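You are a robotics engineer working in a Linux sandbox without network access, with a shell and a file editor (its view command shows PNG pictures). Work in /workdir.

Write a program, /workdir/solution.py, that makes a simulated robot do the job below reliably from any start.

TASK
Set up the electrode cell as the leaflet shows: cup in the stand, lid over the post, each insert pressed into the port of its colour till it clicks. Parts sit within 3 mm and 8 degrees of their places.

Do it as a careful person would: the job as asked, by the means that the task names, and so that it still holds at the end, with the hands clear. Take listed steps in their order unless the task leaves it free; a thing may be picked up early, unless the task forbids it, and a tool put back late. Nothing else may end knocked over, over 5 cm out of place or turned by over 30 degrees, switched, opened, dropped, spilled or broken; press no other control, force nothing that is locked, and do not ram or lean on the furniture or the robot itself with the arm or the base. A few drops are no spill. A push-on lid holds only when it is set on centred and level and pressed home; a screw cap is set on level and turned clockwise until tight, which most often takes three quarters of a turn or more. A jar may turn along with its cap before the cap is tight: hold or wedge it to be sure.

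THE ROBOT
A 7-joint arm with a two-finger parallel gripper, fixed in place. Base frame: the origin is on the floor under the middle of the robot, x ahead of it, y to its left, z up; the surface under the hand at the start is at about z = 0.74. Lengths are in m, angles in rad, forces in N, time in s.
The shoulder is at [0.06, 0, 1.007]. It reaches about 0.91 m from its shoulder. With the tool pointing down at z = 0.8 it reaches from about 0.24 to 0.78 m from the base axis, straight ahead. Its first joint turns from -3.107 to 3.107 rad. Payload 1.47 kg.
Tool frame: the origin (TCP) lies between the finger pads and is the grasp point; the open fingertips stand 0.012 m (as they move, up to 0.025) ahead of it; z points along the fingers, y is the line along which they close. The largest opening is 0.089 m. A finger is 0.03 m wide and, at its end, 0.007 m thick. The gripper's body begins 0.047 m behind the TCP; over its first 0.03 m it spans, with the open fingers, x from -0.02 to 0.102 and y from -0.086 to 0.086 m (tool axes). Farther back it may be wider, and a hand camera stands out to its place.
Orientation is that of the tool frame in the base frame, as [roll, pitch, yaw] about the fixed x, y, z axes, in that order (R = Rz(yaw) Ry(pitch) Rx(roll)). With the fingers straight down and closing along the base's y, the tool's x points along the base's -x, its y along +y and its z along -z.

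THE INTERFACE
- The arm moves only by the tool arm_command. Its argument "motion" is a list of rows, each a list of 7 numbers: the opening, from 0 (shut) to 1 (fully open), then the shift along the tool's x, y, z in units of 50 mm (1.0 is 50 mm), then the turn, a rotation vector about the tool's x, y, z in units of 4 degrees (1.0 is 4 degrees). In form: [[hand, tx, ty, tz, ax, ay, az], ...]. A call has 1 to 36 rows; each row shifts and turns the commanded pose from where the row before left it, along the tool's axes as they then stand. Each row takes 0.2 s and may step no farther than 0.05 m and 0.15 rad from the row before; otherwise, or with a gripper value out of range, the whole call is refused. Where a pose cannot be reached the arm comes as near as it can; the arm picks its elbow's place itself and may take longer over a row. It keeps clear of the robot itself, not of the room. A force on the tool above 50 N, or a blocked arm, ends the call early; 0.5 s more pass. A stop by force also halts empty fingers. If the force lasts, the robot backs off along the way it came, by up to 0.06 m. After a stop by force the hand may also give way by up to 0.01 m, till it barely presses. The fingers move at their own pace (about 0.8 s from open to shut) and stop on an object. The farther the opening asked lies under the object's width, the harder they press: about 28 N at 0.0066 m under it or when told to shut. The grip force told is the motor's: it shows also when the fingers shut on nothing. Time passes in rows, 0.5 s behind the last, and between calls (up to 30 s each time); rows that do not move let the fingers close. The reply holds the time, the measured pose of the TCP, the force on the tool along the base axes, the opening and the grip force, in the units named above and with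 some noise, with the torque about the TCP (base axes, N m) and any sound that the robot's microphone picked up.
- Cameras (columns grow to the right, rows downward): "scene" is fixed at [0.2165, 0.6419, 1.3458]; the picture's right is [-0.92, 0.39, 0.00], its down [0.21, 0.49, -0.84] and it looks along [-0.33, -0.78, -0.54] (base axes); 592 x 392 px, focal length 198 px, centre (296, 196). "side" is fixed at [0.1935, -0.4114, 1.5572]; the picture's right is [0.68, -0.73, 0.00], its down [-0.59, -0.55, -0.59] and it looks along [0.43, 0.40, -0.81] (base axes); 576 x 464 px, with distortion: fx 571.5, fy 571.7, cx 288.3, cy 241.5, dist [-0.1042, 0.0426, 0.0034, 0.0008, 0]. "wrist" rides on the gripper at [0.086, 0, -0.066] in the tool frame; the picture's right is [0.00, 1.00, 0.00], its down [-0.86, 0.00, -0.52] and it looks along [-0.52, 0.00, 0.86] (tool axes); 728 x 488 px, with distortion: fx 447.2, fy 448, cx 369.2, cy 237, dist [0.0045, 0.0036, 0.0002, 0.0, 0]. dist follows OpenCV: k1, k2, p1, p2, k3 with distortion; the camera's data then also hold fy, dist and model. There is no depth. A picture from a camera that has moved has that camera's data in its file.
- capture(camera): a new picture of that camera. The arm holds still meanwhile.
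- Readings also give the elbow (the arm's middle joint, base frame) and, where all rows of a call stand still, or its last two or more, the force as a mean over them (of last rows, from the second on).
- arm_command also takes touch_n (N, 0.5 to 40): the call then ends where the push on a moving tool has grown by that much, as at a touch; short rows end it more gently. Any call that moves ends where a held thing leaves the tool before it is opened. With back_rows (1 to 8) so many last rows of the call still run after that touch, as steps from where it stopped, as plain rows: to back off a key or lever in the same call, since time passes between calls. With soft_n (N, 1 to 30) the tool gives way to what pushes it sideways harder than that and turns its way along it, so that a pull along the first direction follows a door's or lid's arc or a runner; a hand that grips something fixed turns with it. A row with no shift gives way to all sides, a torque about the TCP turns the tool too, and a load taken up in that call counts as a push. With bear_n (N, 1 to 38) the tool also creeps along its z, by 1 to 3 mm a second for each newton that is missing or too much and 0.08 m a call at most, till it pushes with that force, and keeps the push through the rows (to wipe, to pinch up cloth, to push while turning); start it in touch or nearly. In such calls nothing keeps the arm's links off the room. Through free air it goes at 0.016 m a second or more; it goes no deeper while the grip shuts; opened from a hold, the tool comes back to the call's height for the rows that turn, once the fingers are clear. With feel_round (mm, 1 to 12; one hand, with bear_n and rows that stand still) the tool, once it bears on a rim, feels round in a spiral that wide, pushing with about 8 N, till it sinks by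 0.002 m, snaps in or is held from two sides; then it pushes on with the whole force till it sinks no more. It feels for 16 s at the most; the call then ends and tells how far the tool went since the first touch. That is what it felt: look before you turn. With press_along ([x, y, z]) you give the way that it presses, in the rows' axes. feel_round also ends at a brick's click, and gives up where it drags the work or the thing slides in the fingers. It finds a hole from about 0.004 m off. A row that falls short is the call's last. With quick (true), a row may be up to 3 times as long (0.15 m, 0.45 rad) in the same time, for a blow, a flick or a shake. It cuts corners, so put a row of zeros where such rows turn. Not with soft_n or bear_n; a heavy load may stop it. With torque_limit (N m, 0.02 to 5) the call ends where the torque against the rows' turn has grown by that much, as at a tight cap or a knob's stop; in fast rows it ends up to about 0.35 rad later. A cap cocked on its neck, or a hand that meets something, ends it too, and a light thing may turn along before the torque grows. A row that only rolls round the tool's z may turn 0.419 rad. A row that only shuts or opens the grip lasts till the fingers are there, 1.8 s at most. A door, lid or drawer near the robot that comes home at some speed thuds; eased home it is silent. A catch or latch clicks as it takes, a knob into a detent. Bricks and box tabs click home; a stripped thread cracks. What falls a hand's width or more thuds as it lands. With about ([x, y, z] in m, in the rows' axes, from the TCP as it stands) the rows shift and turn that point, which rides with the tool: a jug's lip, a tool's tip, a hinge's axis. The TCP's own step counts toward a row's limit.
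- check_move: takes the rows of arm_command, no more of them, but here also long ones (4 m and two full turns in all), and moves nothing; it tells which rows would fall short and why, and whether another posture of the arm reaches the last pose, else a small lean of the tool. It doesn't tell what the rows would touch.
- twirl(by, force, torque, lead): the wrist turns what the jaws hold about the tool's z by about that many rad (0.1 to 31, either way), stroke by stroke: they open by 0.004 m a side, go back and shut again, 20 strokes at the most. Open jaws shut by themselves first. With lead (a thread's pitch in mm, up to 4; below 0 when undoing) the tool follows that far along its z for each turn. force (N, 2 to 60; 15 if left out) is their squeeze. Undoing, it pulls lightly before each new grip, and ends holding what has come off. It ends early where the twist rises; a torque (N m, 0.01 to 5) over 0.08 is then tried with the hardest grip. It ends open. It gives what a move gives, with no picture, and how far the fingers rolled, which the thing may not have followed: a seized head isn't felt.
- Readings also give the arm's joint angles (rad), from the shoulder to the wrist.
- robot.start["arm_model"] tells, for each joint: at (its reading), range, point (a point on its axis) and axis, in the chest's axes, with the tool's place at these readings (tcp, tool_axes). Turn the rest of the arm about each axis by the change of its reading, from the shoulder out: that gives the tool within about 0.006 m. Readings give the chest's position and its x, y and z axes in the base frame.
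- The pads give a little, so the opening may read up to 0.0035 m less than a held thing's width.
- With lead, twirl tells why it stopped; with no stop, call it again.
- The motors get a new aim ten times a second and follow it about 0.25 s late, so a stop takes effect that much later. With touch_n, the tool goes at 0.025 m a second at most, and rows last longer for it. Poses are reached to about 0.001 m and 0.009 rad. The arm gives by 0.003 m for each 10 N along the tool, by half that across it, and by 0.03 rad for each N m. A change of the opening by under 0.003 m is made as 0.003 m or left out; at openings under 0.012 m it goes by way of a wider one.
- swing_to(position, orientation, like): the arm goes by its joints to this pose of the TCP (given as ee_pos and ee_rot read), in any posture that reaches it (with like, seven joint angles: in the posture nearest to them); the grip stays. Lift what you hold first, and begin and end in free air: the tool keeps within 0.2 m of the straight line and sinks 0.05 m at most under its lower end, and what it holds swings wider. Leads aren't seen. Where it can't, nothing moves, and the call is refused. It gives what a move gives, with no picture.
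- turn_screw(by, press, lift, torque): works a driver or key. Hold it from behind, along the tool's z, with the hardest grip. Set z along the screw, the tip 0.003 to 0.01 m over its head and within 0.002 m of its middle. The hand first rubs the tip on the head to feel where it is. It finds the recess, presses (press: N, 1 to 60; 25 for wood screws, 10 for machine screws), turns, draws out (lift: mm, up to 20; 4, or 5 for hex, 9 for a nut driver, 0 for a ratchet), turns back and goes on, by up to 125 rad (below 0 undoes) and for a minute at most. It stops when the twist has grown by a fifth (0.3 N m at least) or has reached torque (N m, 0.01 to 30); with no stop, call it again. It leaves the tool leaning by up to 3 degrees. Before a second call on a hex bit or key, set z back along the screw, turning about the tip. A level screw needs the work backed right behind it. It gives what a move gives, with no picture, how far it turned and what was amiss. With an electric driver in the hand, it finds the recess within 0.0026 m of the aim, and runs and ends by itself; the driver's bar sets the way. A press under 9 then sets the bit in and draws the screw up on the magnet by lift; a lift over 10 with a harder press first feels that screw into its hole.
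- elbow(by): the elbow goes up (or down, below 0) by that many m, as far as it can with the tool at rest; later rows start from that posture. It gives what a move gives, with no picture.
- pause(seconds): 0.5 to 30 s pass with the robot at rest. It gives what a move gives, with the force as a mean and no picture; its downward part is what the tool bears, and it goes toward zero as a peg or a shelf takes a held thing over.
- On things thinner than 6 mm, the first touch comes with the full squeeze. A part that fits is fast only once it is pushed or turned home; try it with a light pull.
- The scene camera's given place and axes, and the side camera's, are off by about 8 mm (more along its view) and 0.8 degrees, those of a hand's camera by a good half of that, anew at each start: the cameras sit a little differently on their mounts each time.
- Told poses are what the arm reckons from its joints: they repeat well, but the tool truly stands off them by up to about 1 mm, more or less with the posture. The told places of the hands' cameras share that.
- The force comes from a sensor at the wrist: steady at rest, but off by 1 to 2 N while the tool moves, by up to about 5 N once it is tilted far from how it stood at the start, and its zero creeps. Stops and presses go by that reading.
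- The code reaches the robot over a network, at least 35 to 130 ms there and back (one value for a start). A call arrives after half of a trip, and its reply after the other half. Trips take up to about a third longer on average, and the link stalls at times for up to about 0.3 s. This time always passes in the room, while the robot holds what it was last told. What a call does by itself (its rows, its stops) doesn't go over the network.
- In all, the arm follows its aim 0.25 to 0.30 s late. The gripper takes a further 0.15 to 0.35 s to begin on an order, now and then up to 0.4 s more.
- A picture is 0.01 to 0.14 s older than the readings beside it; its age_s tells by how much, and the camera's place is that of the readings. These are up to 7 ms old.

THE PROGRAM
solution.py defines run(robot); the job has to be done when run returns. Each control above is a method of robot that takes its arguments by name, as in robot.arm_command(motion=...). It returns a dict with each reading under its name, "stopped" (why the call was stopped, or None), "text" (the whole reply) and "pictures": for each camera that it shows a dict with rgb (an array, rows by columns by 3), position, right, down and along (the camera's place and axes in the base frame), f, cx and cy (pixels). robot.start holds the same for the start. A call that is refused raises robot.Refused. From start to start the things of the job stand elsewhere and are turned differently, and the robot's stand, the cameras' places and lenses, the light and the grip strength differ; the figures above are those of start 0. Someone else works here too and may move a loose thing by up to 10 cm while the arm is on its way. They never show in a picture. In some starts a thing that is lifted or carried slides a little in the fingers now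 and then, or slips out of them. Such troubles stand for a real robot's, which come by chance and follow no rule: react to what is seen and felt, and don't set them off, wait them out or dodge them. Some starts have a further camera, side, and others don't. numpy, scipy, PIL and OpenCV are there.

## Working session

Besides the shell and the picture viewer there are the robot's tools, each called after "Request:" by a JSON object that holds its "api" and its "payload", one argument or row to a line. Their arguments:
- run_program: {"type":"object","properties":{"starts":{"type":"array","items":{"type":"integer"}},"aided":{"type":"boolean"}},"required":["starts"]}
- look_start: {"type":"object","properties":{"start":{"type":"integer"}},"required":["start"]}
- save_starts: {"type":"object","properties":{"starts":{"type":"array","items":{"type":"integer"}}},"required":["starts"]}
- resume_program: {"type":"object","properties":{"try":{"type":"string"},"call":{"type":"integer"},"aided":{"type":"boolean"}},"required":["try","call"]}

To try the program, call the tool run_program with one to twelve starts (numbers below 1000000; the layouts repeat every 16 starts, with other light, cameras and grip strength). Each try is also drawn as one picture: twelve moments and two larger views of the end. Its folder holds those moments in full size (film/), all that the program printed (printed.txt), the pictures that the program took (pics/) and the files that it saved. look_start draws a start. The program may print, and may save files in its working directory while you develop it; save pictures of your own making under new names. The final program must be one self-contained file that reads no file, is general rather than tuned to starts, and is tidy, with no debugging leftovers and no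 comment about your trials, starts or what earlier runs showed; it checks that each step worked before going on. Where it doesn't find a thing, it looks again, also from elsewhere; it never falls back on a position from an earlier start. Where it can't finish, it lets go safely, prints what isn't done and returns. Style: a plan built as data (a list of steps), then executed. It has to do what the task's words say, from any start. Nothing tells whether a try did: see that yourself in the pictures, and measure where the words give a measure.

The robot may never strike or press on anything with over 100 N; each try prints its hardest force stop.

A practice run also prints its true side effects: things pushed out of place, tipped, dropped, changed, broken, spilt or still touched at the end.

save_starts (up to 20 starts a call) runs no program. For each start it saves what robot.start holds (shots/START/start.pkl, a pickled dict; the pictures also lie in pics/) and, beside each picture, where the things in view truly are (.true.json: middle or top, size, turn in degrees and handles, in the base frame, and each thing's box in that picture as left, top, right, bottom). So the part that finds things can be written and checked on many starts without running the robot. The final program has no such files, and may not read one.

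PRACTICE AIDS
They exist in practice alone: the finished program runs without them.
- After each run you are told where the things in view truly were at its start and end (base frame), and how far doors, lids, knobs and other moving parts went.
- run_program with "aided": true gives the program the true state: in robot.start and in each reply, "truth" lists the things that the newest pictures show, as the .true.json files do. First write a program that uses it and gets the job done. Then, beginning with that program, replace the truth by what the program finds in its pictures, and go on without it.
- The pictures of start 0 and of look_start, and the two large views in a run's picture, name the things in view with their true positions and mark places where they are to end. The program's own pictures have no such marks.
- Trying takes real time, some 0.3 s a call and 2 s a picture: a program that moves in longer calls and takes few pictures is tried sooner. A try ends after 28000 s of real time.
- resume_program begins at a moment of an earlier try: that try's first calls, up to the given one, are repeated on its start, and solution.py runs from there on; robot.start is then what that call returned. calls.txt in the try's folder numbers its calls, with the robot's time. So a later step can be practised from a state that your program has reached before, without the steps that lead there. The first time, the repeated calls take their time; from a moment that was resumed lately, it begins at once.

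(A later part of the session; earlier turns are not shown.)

Request:
{"api": "run_program", "payload": {
  "starts": [400,401,402,403,404,405,406,407,408,409,410,411]
}}

```text
start 400: the program ran to its end; ended at 508 s after 319 calls; force stops 0; side effects: none; picture: runs/040_start400/film.png
truly, at the start (base frame, m): cell stand middle [0.562, -0.027, 0.797], turned 176.0 degrees; glass cell cup middle [0.573, 0.269, 0.783], turned 103.0 degrees; cell lid middle [0.598, 0.128, 0.757], turned -105.0 degrees; port stopper middle [0.583, -0.34, 0.816], turned -98.0 degrees; gas inlet tube middle [0.588, -0.304, 0.803], turned -98.0 degrees; counter electrode middle [0.593, -0.269, 0.812], turned -98.0 degrees; reference electrode middle [0.598, -0.233, 0.819], turned -98.0 degrees; working electrode middle [0.602, -0.197, 0.827], turned -98.0 degrees; electrode holder middle [0.593, -0.269, 0.778], turned -98.0 degrees
truly, at the end (base frame, m): cell stand middle [0.562, -0.027, 0.797], turned 176.0 degrees; glass cell cup middle [0.563, -0.022, 0.797], turned 166.0 degrees; cell lid middle [0.562, -0.035, 0.834], turned 178.0 degrees; port stopper middle [0.563, -0.007, 0.844], turned -101.0 degrees; gas inlet tube middle [0.548, -0.017, 0.832], turned -99.0 degrees; counter electrode middle [0.577, -0.018, 0.841], turned -100.0 degrees; reference electrode middle [0.553, -0.034, 0.848], turned -69.0 degrees; working electrode middle [0.571, -0.035, 0.855], turned -39.0 degrees; cell leaflet middle [0.808, 0.031, 0.873], turned -90.0 degrees; electrode holder middle [0.591, -0.268, 0.778], turned -98.0 degrees; cell parts board middle [0.61, 0.218, 0.744], turned -79.0 degrees
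done: parts found and camera calibrated
done: cup in the stand
done: lid over the post
done: black insert in its port
done: black insert clicked home
done: yellow insert in its port
done: yellow insert clicked home
done: red insert in its port
done: red insert clicked home
done: blue insert in its port
done: blue insert clicked home
done: green insert in its port
done: green insert clicked home
done: hand clear and cell checked

start 401: the program ran to its end; ended at 545 s after 327 calls; force stops 0; side effects: none; picture: runs/040_start401/film.png
truly, at the start (base frame, m): cell stand middle [0.611, 0.097, 0.797], turned -114.0 degrees; glass cell cup middle [0.516, 0.414, 0.781], turned -31.0 degrees; cell lid middle [0.521, 0.249, 0.757], turned -29.0 degrees; port stopper middle [0.579, -0.233, 0.816], turned -96.0 degrees; gas inlet tube middle [0.583, -0.197, 0.803], turned -96.0 degrees; counter electrode middle [0.587, -0.162, 0.812], turned -96.0 degrees; reference electrode middle [0.591, -0.126, 0.819], turned -96.0 degrees; working electrode middle [0.595, -0.09, 0.827], turned -96.0 degrees; electrode holder middle [0.587, -0.162, 0.778], turned -96.0 degrees; blue scrub top middle [0.797, -0.282, 0.788], its own corners (two of the hem, then the upper outer ends) [[0.703, -0.291, 0.747], [0.807, -0.263, 0.746], [0.716, -0.412, 0.756], [0.728, -0.223, 0.745]], the middle of its top edge [0.907, -0.315, 0.749], 12% lying open
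truly, at the end (base frame, m): cell stand middle [0.611, 0.097, 0.797], turned -114.0 degrees; glass cell cup middle [0.606, 0.098, 0.797], turned -45.0 degrees; cell lid middle [0.617, 0.093, 0.834], turned -112.0 degrees; port stopper middle [0.591, 0.104, 0.844], turned -90.0 degrees; gas inlet tube middle [0.595, 0.086, 0.832], turned -91.0 degrees; counter electrode middle [0.606, 0.113, 0.841], turned -103.0 degrees; reference electrode middle [0.614, 0.085, 0.848], turned 2.0 degrees; working electrode middle [0.62, 0.102, 0.855], turned -43.0 degrees; cell leaflet middle [0.816, 0.146, 0.873], turned -89.0 degrees; cell parts board middle [0.544, 0.31, 0.744], turned -73.0 degrees; electrode holder middle [0.587, -0.162, 0.778], turned -96.0 degrees
done: parts found and camera calibrated
done: cup in the stand
done: lid over the post
done: black insert in its port
done: black insert clicked home
done: yellow insert in its port
done: yellow insert clicked home
done: red insert in its port
done: red insert clicked home
done: blue insert in its port
done: blue insert clicked home
done: green insert in its port
done: green insert clicked home
done: hand clear and cell checked

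start 402: the program ran to its end; ended at 529 s after 318 calls; force stops 0; side effects: none; picture: runs/040_start402/film.png
truly, at the start (base frame, m): cell stand middle [0.561, 0.141, 0.797], turned 9.0 degrees; glass cell cup middle [0.585, 0.444, 0.783], turned 18.0 degrees; cell lid middle [0.618, 0.287, 0.757], turned -86.0 degrees; port stopper middle [0.568, -0.184, 0.816], turned -75.0 degrees; gas inlet tube middle [0.559, -0.149, 0.803], turned -75.0 degrees; counter electrode middle [0.55, -0.115, 0.812], turned -75.0 degrees; reference electrode middle [0.541, -0.08, 0.819], turned -75.0 degrees; working electrode middle [0.532, -0.045, 0.827], turned -75.0 degrees; electrode holder middle [0.55, -0.115, 0.778], turned -75.0 degrees
truly, at the end (base frame, m): cell stand middle [0.561, 0.141, 0.797], turned 9.0 degrees; glass cell cup middle [0.561, 0.136, 0.797], turned 77.0 degrees; cell lid middle [0.559, 0.148, 0.834], turned 7.0 degrees; port stopper middle [0.563, 0.12, 0.844], turned -81.0 degrees; gas inlet tube middle [0.576, 0.133, 0.832], turned -84.0 degrees; counter electrode middle [0.547, 0.129, 0.841], turned -84.0 degrees; reference electrode middle [0.568, 0.149, 0.848], turned -56.0 degrees; working electrode middle [0.55, 0.147, 0.855], turned 171.0 degrees; electrode holder middle [0.549, -0.114, 0.778], turned -75.0 degrees; cell leaflet middle [0.817, 0.213, 0.873], turned -97.0 degrees; cell parts board middle [0.56, 0.359, 0.744], turned -88.0 degrees
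done: parts found and camera calibrated
done: cup in the stand
done: lid over the post
done: black insert in its port
done: black insert clicked home
done: yellow insert in its port
done: yellow insert clicked home
done: red insert in its port
done: red insert clicked home
done: blue insert in its port
done: blue insert clicked home
done: green insert in its port
done: green insert clicked home
done: hand clear and cell checked

start 403: the program ran to its end; ended at 553 s after 339 calls; force stops 0; side effects: none; picture: runs/040_start403/film.png
truly, at the start (base frame, m): cell stand middle [0.707, -0.06, 0.797], turned 36.0 degrees; glass cell cup middle [0.707, 0.201, 0.783], turned -11.0 degrees; cell lid middle [0.6, 0.236, 0.755], turned 72.0 degrees; port stopper middle [0.645, -0.363, 0.816], turned -82.0 degrees; gas inlet tube middle [0.64, -0.328, 0.803], turned -82.0 degrees; counter electrode middle [0.635, -0.292, 0.812], turned -82.0 degrees; reference electrode middle [0.63, -0.256, 0.819], turned -82.0 degrees; working electrode middle [0.625, -0.221, 0.827], turned -82.0 degrees; cell parts board middle [0.659, 0.17, 0.744], turned -96.0 degrees
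truly, at the end (base frame, m): cell stand middle [0.707, -0.06, 0.797], turned 36.0 degrees; glass cell cup middle [0.71, -0.065, 0.797], turned -56.0 degrees; cell lid middle [0.702, -0.055, 0.834], turned 34.0 degrees; port stopper middle [0.718, -0.078, 0.844], turned -78.0 degrees; gas inlet tube middle [0.724, -0.061, 0.832], turned 55.0 degrees; counter electrode middle [0.7, -0.077, 0.841], turned -123.0 degrees; reference electrode middle [0.709, -0.05, 0.848], turned -93.0 degrees; working electrode middle [0.694, -0.06, 0.855], turned 57.0 degrees; cell leaflet middle [0.912, -0.002, 0.873], turned -90.0 degrees; electrode holder middle [0.635, -0.292, 0.778], turned -82.0 degrees; cell parts board middle [0.659, 0.17, 0.744], turned -96.0 degrees
done: parts found and camera calibrated
done: cup in the stand
done: lid over the post
done: black insert in its port
done: black insert clicked home
done: yellow insert in its port
done: yellow insert clicked home
done: red insert in its port
done: red insert clicked home
done: blue insert in its port
done: blue insert clicked home
done: green insert in its port
done: green insert clicked home
done: hand clear and cell checked

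start 404: the program ran to its end; ended at 552 s after 338 calls; force stops 0; side effects: none; picture: runs/040_start404/film.png
truly, at the start (base frame, m): cell stand middle [0.719, 0.06, 0.797], turned -117.0 degrees; glass cell cup middle [0.643, 0.311, 0.783], turned -131.0 degrees; cell lid middle [0.635, 0.205, 0.757], turned 100.0 degrees; port stopper middle [0.619, -0.276, 0.816], turned -102.0 degrees; gas inlet tube middle [0.627, -0.24, 0.803], turned -102.0 degrees; counter electrode middle [0.634, -0.205, 0.812], turned -102.0 degrees; reference electrode middle [0.642, -0.17, 0.819], turned -102.0 degrees; working electrode middle [0.65, -0.135, 0.826], turned -102.0 degrees; electrode holder middle [0.634, -0.205, 0.778], turned -102.0 degrees
truly, at the end (base frame, m): cell stand middle [0.719, 0.06, 0.797], turned -117.0 degrees; glass cell cup middle [0.715, 0.062, 0.797], turned -130.0 degrees; cell lid middle [0.726, 0.057, 0.834], turned -116.0 degrees; port stopper middle [0.701, 0.069, 0.844], turned -94.0 degrees; gas inlet tube middle [0.704, 0.051, 0.832], turned -73.0 degrees; counter electrode middle [0.717, 0.077, 0.841], turned -102.0 degrees; reference electrode middle [0.722, 0.048, 0.848], turned -173.0 degrees; working electrode middle [0.73, 0.065, 0.855], turned -38.0 degrees; cell leaflet middle [0.92, 0.039, 0.873], turned -92.0 degrees; cell parts board middle [0.659, 0.272, 0.744], turned -89.0 degrees; electrode holder middle [0.634, -0.205, 0.778], turned -102.0 degrees
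done: parts found and camera calibrated
done: cup in the stand
done: lid over the post
done: black insert in its port
done: black insert clicked home
done: yellow insert in its port
done: yellow insert clicked home
done: red insert in its port
done: red insert clicked home
done: blue insert in its port
done: blue insert clicked home
done: green insert in its port
done: green insert clicked home
done: hand clear and cell checked

start 405: the program ran to its end; ended at 552 s after 347 calls; force stops 0; side effects: none; picture: runs/040_start405/film.png
truly, at the start (base frame, m): cell stand middle [0.68, -0.026, 0.797], turned -92.0 degrees; glass cell cup middle [0.68, 0.292, 0.78], turned 8.0 degrees; cell lid middle [0.65, 0.124, 0.757], turned 1.0 degrees; port stopper middle [0.689, -0.31, 0.816], turned -80.0 degrees; gas inlet tube middle [0.683, -0.274, 0.803], turned -80.0 degrees; counter electrode middle [0.676, -0.239, 0.812], turned -80.0 degrees; reference electrode middle [0.67, -0.203, 0.819], turned -80.0 degrees; working electrode middle [0.663, -0.168, 0.827], turned -80.0 degrees; electrode holder middle [0.676, -0.239, 0.778], turned -80.0 degrees; cell parts board middle [0.628, 0.194, 0.744], turned -77.0 degrees; cell leaflet middle [0.882, 0.09, 0.873], turned -90.0 degrees
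truly, at the end (base frame, m): cell stand middle [0.68, -0.026, 0.797], turned -92.0 degrees; glass cell cup middle [0.674, -0.026, 0.797], turned -8.0 degrees; cell lid middle [0.687, -0.027, 0.834], turned -91.0 degrees; port stopper middle [0.659, -0.026, 0.844], turned -81.0 degrees; gas inlet tube middle [0.669, -0.041, 0.832], turned -69.0 degrees; counter electrode middle [0.67, -0.012, 0.841], turned -90.0 degrees; reference electrode middle [0.687, -0.036, 0.848], turned 24.0 degrees; working electrode middle [0.687, -0.017, 0.855], turned -20.0 degrees; cell leaflet middle [0.882, 0.09, 0.873], turned -90.0 degrees; electrode holder middle [0.676, -0.239, 0.778], turned -80.0 degrees; cell parts board middle [0.628, 0.194, 0.744], turned -77.0 degrees
done: parts found and camera calibrated
done: cup in the stand
done: lid over the post
done: black insert in its port
done: black insert clicked home
done: yellow insert in its port
done: yellow insert clicked home
done: red insert in its port
done: red insert clicked home
done: blue insert in its port
done: blue insert clicked home
done: green insert in its port
done: green insert clicked home
done: hand clear and cell checked

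start 406: the program ran to its end; ended at 536 s after 339 calls; force stops 0; side effects: none; picture: runs/040_start406/film.png
truly, at the start (base frame, m): cell stand middle [0.616, 0.096, 0.797], turned -156.0 degrees; glass cell cup middle [0.621, 0.368, 0.783], turned 9.0 degrees; cell lid middle [0.61, 0.249, 0.757], turned -93.0 degrees; port stopper middle [0.651, -0.232, 0.816], turned -98.0 degrees; gas inlet tube middle [0.656, -0.196, 0.803], turned -98.0 degrees; counter electrode middle [0.661, -0.161, 0.812], turned -98.0 degrees; reference electrode middle [0.666, -0.125, 0.819], turned -98.0 degrees; working electrode middle [0.672, -0.09, 0.827], turned -98.0 degrees; electrode holder middle [0.661, -0.161, 0.778], turned -98.0 degrees
truly, at the end (base frame, m): cell stand middle [0.616, 0.096, 0.797], turned -156.0 degrees; glass cell cup middle [0.613, 0.1, 0.797], turned -19.0 degrees; cell lid middle [0.618, 0.088, 0.834], turned -155.0 degrees; port stopper middle [0.607, 0.114, 0.844], turned -104.0 degrees; gas inlet tube middle [0.598, 0.098, 0.832], turned -134.0 degrees; counter electrode middle [0.625, 0.11, 0.841], turned -58.0 degrees; reference electrode middle [0.61, 0.084, 0.848], turned -39.0 degrees; working electrode middle [0.627, 0.092, 0.855], turned -44.0 degrees; cell leaflet middle [0.839, 0.207, 0.873], turned -95.0 degrees; cell parts board middle [0.612, 0.291, 0.744], turned -93.0 degrees; electrode holder middle [0.66, -0.161, 0.778], turned -98.0 degrees
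done: parts found and camera calibrated
done: cup in the stand
done: lid over the post
done: black insert in its port
done: black insert clicked home
done: yellow insert in its port
done: yellow insert clicked home
done: red insert in its port
done: red insert clicked home
done: blue insert in its port
done: blue insert clicked home
done: green insert in its port
done: green insert clicked home
done: hand clear and cell checked

start 407: the program ran to its end; ended at 554 s after 349 calls; force stops 0; side effects: none; picture: runs/040_start407/film.png
truly, at the start (base frame, m): cell stand middle [0.676, 0.168, 0.797], turned 76.0 degrees; glass cell cup middle [0.653, 0.424, 0.783], turned 60.0 degrees; cell lid middle [0.555, 0.398, 0.757], turned -17.0 degrees; port stopper middle [0.627, -0.152, 0.816], turned -80.0 degrees; gas inlet tube middle [0.621, -0.117, 0.803], turned -80.0 degrees; counter electrode middle [0.615, -0.081, 0.812], turned -80.0 degrees; reference electrode middle [0.609, -0.046, 0.819], turned -80.0 degrees; working electrode middle [0.602, -0.01, 0.827], turned -80.0 degrees; electrode holder middle [0.615, -0.081, 0.778], turned -80.0 degrees; cell parts board middle [0.601, 0.385, 0.744], turned -96.0 degrees
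truly, at the end (base frame, m): cell stand middle [0.676, 0.168, 0.797], turned 76.0 degrees; glass cell cup middle [0.681, 0.166, 0.797], turned 29.0 degrees; cell lid middle [0.668, 0.169, 0.834], turned 74.0 degrees; port stopper middle [0.695, 0.161, 0.844], turned -81.0 degrees; gas inlet tube middle [0.689, 0.178, 0.832], turned 97.0 degrees; counter electrode middle [0.681, 0.15, 0.841], turned -98.0 degrees; reference electrode middle [0.671, 0.178, 0.848], turned -81.0 degrees; working electrode middle [0.666, 0.16, 0.855], turned 85.0 degrees; cell leaflet middle [0.875, 0.162, 0.873], turned -92.0 degrees; electrode holder middle [0.613, -0.081, 0.778], turned -80.0 degrees; cell parts board middle [0.601, 0.385, 0.744], turned -96.0 degrees
done: parts found and camera calibrated
done: cup in the stand
done: lid over the post
done: black insert in its port
done: black insert clicked home
done: yellow insert in its port
done: yellow insert clicked home
done: red insert in its port
done: red insert clicked home
done: blue insert in its port
done: blue insert clicked home
done: green insert in its port
done: green insert clicked home
done: hand clear and cell checked

start 408: the program ran to its end; ended at 530 s after 320 calls; force stops 0; side effects: none; picture: runs/040_start408/film.png
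truly, at the start (base frame, m): cell stand middle [0.561, -0.007, 0.797], turned 115.0 degrees; glass cell cup middle [0.536, 0.253, 0.78], turned 65.0 degrees; cell lid middle [0.649, 0.245, 0.757], turned -31.0 degrees; port stopper middle [0.583, -0.296, 0.816], turned -89.0 degrees; gas inlet tube middle [0.583, -0.26, 0.803], turned -89.0 degrees; counter electrode middle [0.582, -0.224, 0.812], turned -89.0 degrees; reference electrode middle [0.582, -0.188, 0.819], turned -89.0 degrees; working electrode middle [0.582, -0.152, 0.827], turned -89.0 degrees; electrode holder middle [0.582, -0.224, 0.778], turned -89.0 degrees
truly, at the end (base frame, m): cell stand middle [0.561, -0.007, 0.797], turned 115.0 degrees; glass cell cup middle [0.565, -0.004, 0.797], turned 66.0 degrees; cell lid middle [0.553, -0.01, 0.834], turned 116.0 degrees; port stopper middle [0.578, 0.003, 0.844], turned -94.0 degrees; gas inlet tube middle [0.562, 0.011, 0.832], turned -94.0 degrees; counter electrode middle [0.575, -0.015, 0.841], turned -32.0 degrees; reference electrode middle [0.549, -0.002, 0.848], turned 54.0 degrees; working electrode middle [0.557, -0.018, 0.855], turned -31.0 degrees; electrode holder middle [0.582, -0.224, 0.778], turned -89.0 degrees; cell leaflet middle [0.832, 0.057, 0.873], turned -91.0 degrees; cell parts board middle [0.61, 0.21, 0.744], turned -90.0 degrees
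done: parts found and camera calibrated
done: cup in the stand
done: lid over the post
done: black insert in its port
done: black insert clicked home
done: yellow insert in its port
done: yellow insert clicked home
done: red insert in its port
done: red insert clicked home
done: blue insert in its port
done: blue insert clicked home
done: green insert in its port
done: green insert clicked home
done: hand clear and cell checked

start 409: the program ran to its end; ended at 1077 s after 515 calls; force stops 0; side effects: cell cup on the floor; picture: runs/040_start409/film.png
truly, at the start (base frame, m): cell stand middle [0.604, 0.017, 0.797], turned -91.0 degrees; glass cell cup middle [0.663, 0.363, 0.783], turned 66.0 degrees; cell lid middle [0.651, 0.196, 0.758], turned -44.0 degrees; port stopper middle [0.647, -0.28, 0.816], turned -102.0 degrees; gas inlet tube middle [0.654, -0.245, 0.803], turned -102.0 degrees; counter electrode middle [0.662, -0.209, 0.812], turned -102.0 degrees; reference electrode middle [0.669, -0.174, 0.819], turned -102.0 degrees; working electrode middle [0.677, -0.139, 0.826], turned -102.0 degrees
truly, at the end (base frame, m): cell stand middle [0.604, 0.017, 0.797], turned -91.0 degrees; glass cell cup middle [0.495, 0.749, 0.028], turned 163.0 degrees; cell lid middle [0.651, 0.196, 0.758], turned -44.0 degrees; port stopper middle [0.647, -0.28, 0.816], turned -102.0 degrees; gas inlet tube middle [0.654, -0.245, 0.803], turned -102.0 degrees; counter electrode middle [0.662, -0.209, 0.812], turned -102.0 degrees; reference electrode middle [0.669, -0.174, 0.819], turned -102.0 degrees; working electrode middle [0.677, -0.139, 0.826], turned -102.0 degrees; electrode holder middle [0.662, -0.209, 0.778], turned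 -102.0 degrees
done: parts found and camera calibrated
cup in the stand: the hand was stopped on its way: stopped in row 5: the held thing left the tool; the commanded pose is now the measured one
cup in the stand: the cup was not found
cup in the stand: the cup was not found
cup in the stand: the cup was not found
cup in the stand: the cup was not found
cup in the stand: the cup was not found
cup in the stand: the cup was not found
cup in the stand: the cup was not found
cup in the stand: the cup was not found
cup in the stand: the cup was not found
not done: cup in the stand; lid over the post; black insert in its port; black insert clicked home; yellow insert in its port; yellow insert clicked home; red insert in its port; red insert clicked home; blue insert in its port; blue insert clicked home; green insert in its port; green insert clicked home; hand clear and cell checked

start 410: the program ran to its end; ended at 540 s after 318 calls; force stops 0; side effects: none; picture: runs/040_start410/film.png
truly, at the start (base frame, m): cell stand middle [0.668, 0.139, 0.797], turned 67.0 degrees; glass cell cup middle [0.631, 0.46, 0.781], turned -134.0 degrees; cell lid middle [0.622, 0.308, 0.757], turned -3.0 degrees; port stopper middle [0.631, -0.134, 0.816], turned -85.0 degrees; gas inlet tube middle [0.628, -0.098, 0.803], turned -85.0 degrees; counter electrode middle [0.625, -0.062, 0.812], turned -85.0 degrees; reference electrode middle [0.621, -0.027, 0.819], turned -85.0 degrees; working electrode middle [0.618, 0.009, 0.827], turned -85.0 degrees; electrode holder middle [0.625, -0.062, 0.778], turned -85.0 degrees
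truly, at the end (base frame, m): cell stand middle [0.668, 0.139, 0.797], turned 67.0 degrees; glass cell cup middle [0.672, 0.136, 0.797], turned -33.0 degrees; cell lid middle [0.661, 0.141, 0.834], turned 65.0 degrees; port stopper middle [0.686, 0.13, 0.844], turned -79.0 degrees; gas inlet tube middle [0.682, 0.147, 0.832], turned 119.0 degrees; counter electrode middle [0.67, 0.121, 0.841], turned -94.0 degrees; reference electrode middle [0.664, 0.149, 0.848], turned -80.0 degrees; working electrode middle [0.657, 0.133, 0.855], turned 71.0 degrees; cell leaflet middle [0.867, 0.157, 0.873], turned -90.0 degrees; electrode holder middle [0.623, -0.062, 0.778], turned -85.0 degrees; cell parts board middle [0.586, 0.354, 0.744], turned -90.0 degrees
done: parts found and camera calibrated
done: cup in the stand
done: lid over the post
done: black insert in its port
done: black insert clicked home
done: yellow insert in its port
done: yellow insert clicked home
done: red insert in its port
done: red insert clicked home
done: blue insert in its port
done: blue insert clicked home
done: green insert in its port
done: green insert clicked home
done: hand clear and cell checked

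start 411: the program ran to its end; ended at 555 s after 348 calls; force stops 0; side effects: none; picture: runs/040_start411/film.png
truly, at the start (base frame, m): cell stand middle [0.641, 0.092, 0.797], turned -156.0 degrees; glass cell cup middle [0.59, 0.411, 0.783], turned -99.0 degrees; cell lid middle [0.537, 0.296, 0.753], turned 83.0 degrees; port stopper middle [0.598, -0.213, 0.816], turned -92.0 degrees; gas inlet tube middle [0.599, -0.177, 0.803], turned -92.0 degrees; counter electrode middle [0.6, -0.141, 0.812], turned -92.0 degrees; reference electrode middle [0.602, -0.105, 0.819], turned -92.0 degrees; working electrode middle [0.603, -0.069, 0.827], turned -92.0 degrees; cell parts board middle [0.608, 0.332, 0.744], turned -87.0 degrees
truly, at the end (base frame, m): cell stand middle [0.641, 0.092, 0.797], turned -156.0 degrees; glass cell cup middle [0.639, 0.096, 0.797], turned -159.0 degrees; cell lid middle [0.644, 0.085, 0.834], turned -155.0 degrees; port stopper middle [0.632, 0.11, 0.844], turned -98.0 degrees; gas inlet tube middle [0.623, 0.094, 0.832], turned -111.0 degrees; counter electrode middle [0.65, 0.107, 0.841], turned 23.0 degrees; reference electrode middle [0.635, 0.081, 0.848], turned 142.0 degrees; working electrode middle [0.652, 0.089, 0.855], turned -32.0 degrees; cell leaflet middle [0.85, 0.119, 0.873], turned -95.0 degrees; electrode holder middle [0.6, -0.141, 0.778], turned -92.0 degrees; cell parts board middle [0.609, 0.332, 0.744], turned -87.0 degrees
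done: parts found and camera calibrated
done: cup in the stand
lid over the post: the hand was stopped on its way: stopped in row 6: the held thing left the tool; the commanded pose is now the measured one
done: lid over the post
done: black insert in its port
done: black insert clicked home
done: yellow insert in its port
done: yellow insert clicked home
done: red insert in its port
done: red insert clicked home
done: blue insert in its port
done: blue insert clicked home
done: green insert in its port
done: green insert clicked home
done: hand clear and cell checked
```

View /workdir/runs/040_start409/film.png

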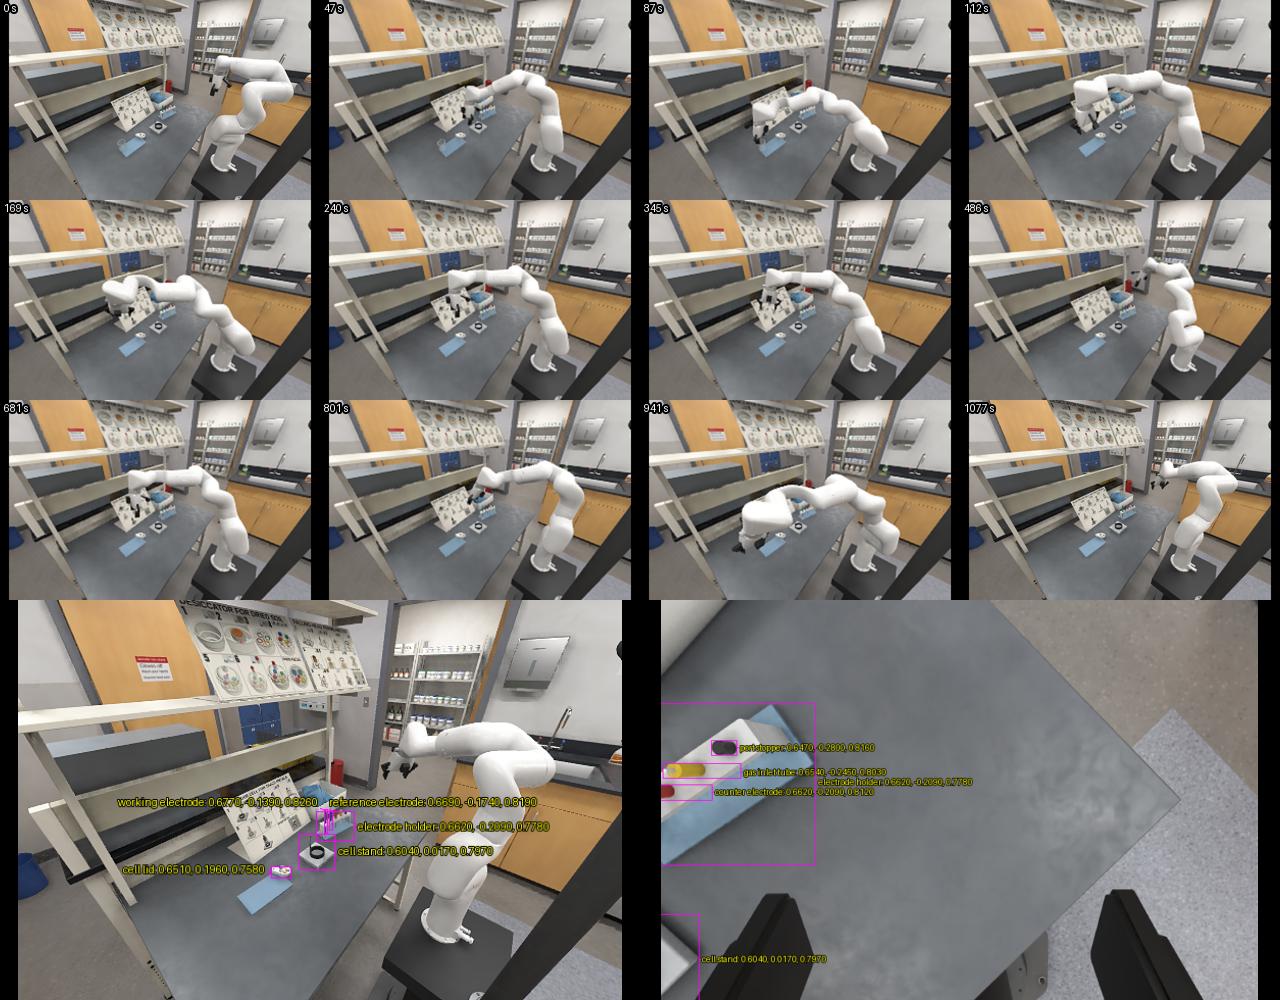

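```bash
cd /workdir; sed -n 36,56p runs/040_start409/calls.txt | tr '\n' ';'; ls runs/040_start409/pics | head -40 | tr '\n' ' '; python3 - <<'EOF'
import glob,cv2,numpy as np
ims=[]
for s in range(400,412):
    f=sorted(glob.glob(f'/workdir/runs/040_start{s}/pics/*wrist.png'))[-1]
    im=cv2.imread(f); h,w=im.shape[:2]; im=cv2.resize(im[h//2-150:h//2+90,w//2-130:w//2+130],None,fx=1.4,fy=1.4,interpolation=cv2.INTER_CUBIC)
    cv2.putText(im,str(s),(5,22),0,.7,(0,0,255),2); ims.append(im)
cv2.imwrite('/tmp/b.png',np.vstack([np.hstack(ims[i:i+4]) for i in range(0,12,4)]))
EOF
```

```text
36 62.5 s arm_command;37 63.8 s arm_command;38 63.8 s capture;39 66.2 s arm_command;40 67.4 s arm_command;41 67.5 s capture;42 69.7 s arm_command;43 70.9 s arm_command;44 71.0 s capture;45 73.2 s arm_command;46 74.4 s arm_command;47 74.5 s capture;48 76.1 s arm_command;49 80.8 s arm_command;50 82.0 s arm_command;51 85.8 s arm_command;52 85.8 s capture;53 87.2 s arm_command;54 90.8 s arm_command;55 92.6 s arm_command;56 94.5 s arm_command;000_scene.json 000_scene.png 000_side.json 000_side.png 000_wrist.json 000_wrist.png 006_wrist.json 006_wrist.png 010_wrist.json 010_wrist.png 013_wrist.json 013_wrist.png 017_wrist.json 017_wrist.png 021_wrist.json 021_wrist.png 024_wrist.json 024_wrist.png 028_wrist.json 028_wrist.png 031_wrist.json 031_wrist.png 035_wrist.json 035_wrist.png 039_wrist.json 039_wrist.png 042_wrist.json 042_wrist.png 046_wrist.json 046_wrist.png 049_wrist.json 049_wrist.png 053_wrist.json 053_wrist.png 056_wrist.json 056_wrist.png 063_wrist.json 063_wrist.png 070_wrist.json 070_wrist.png 
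```

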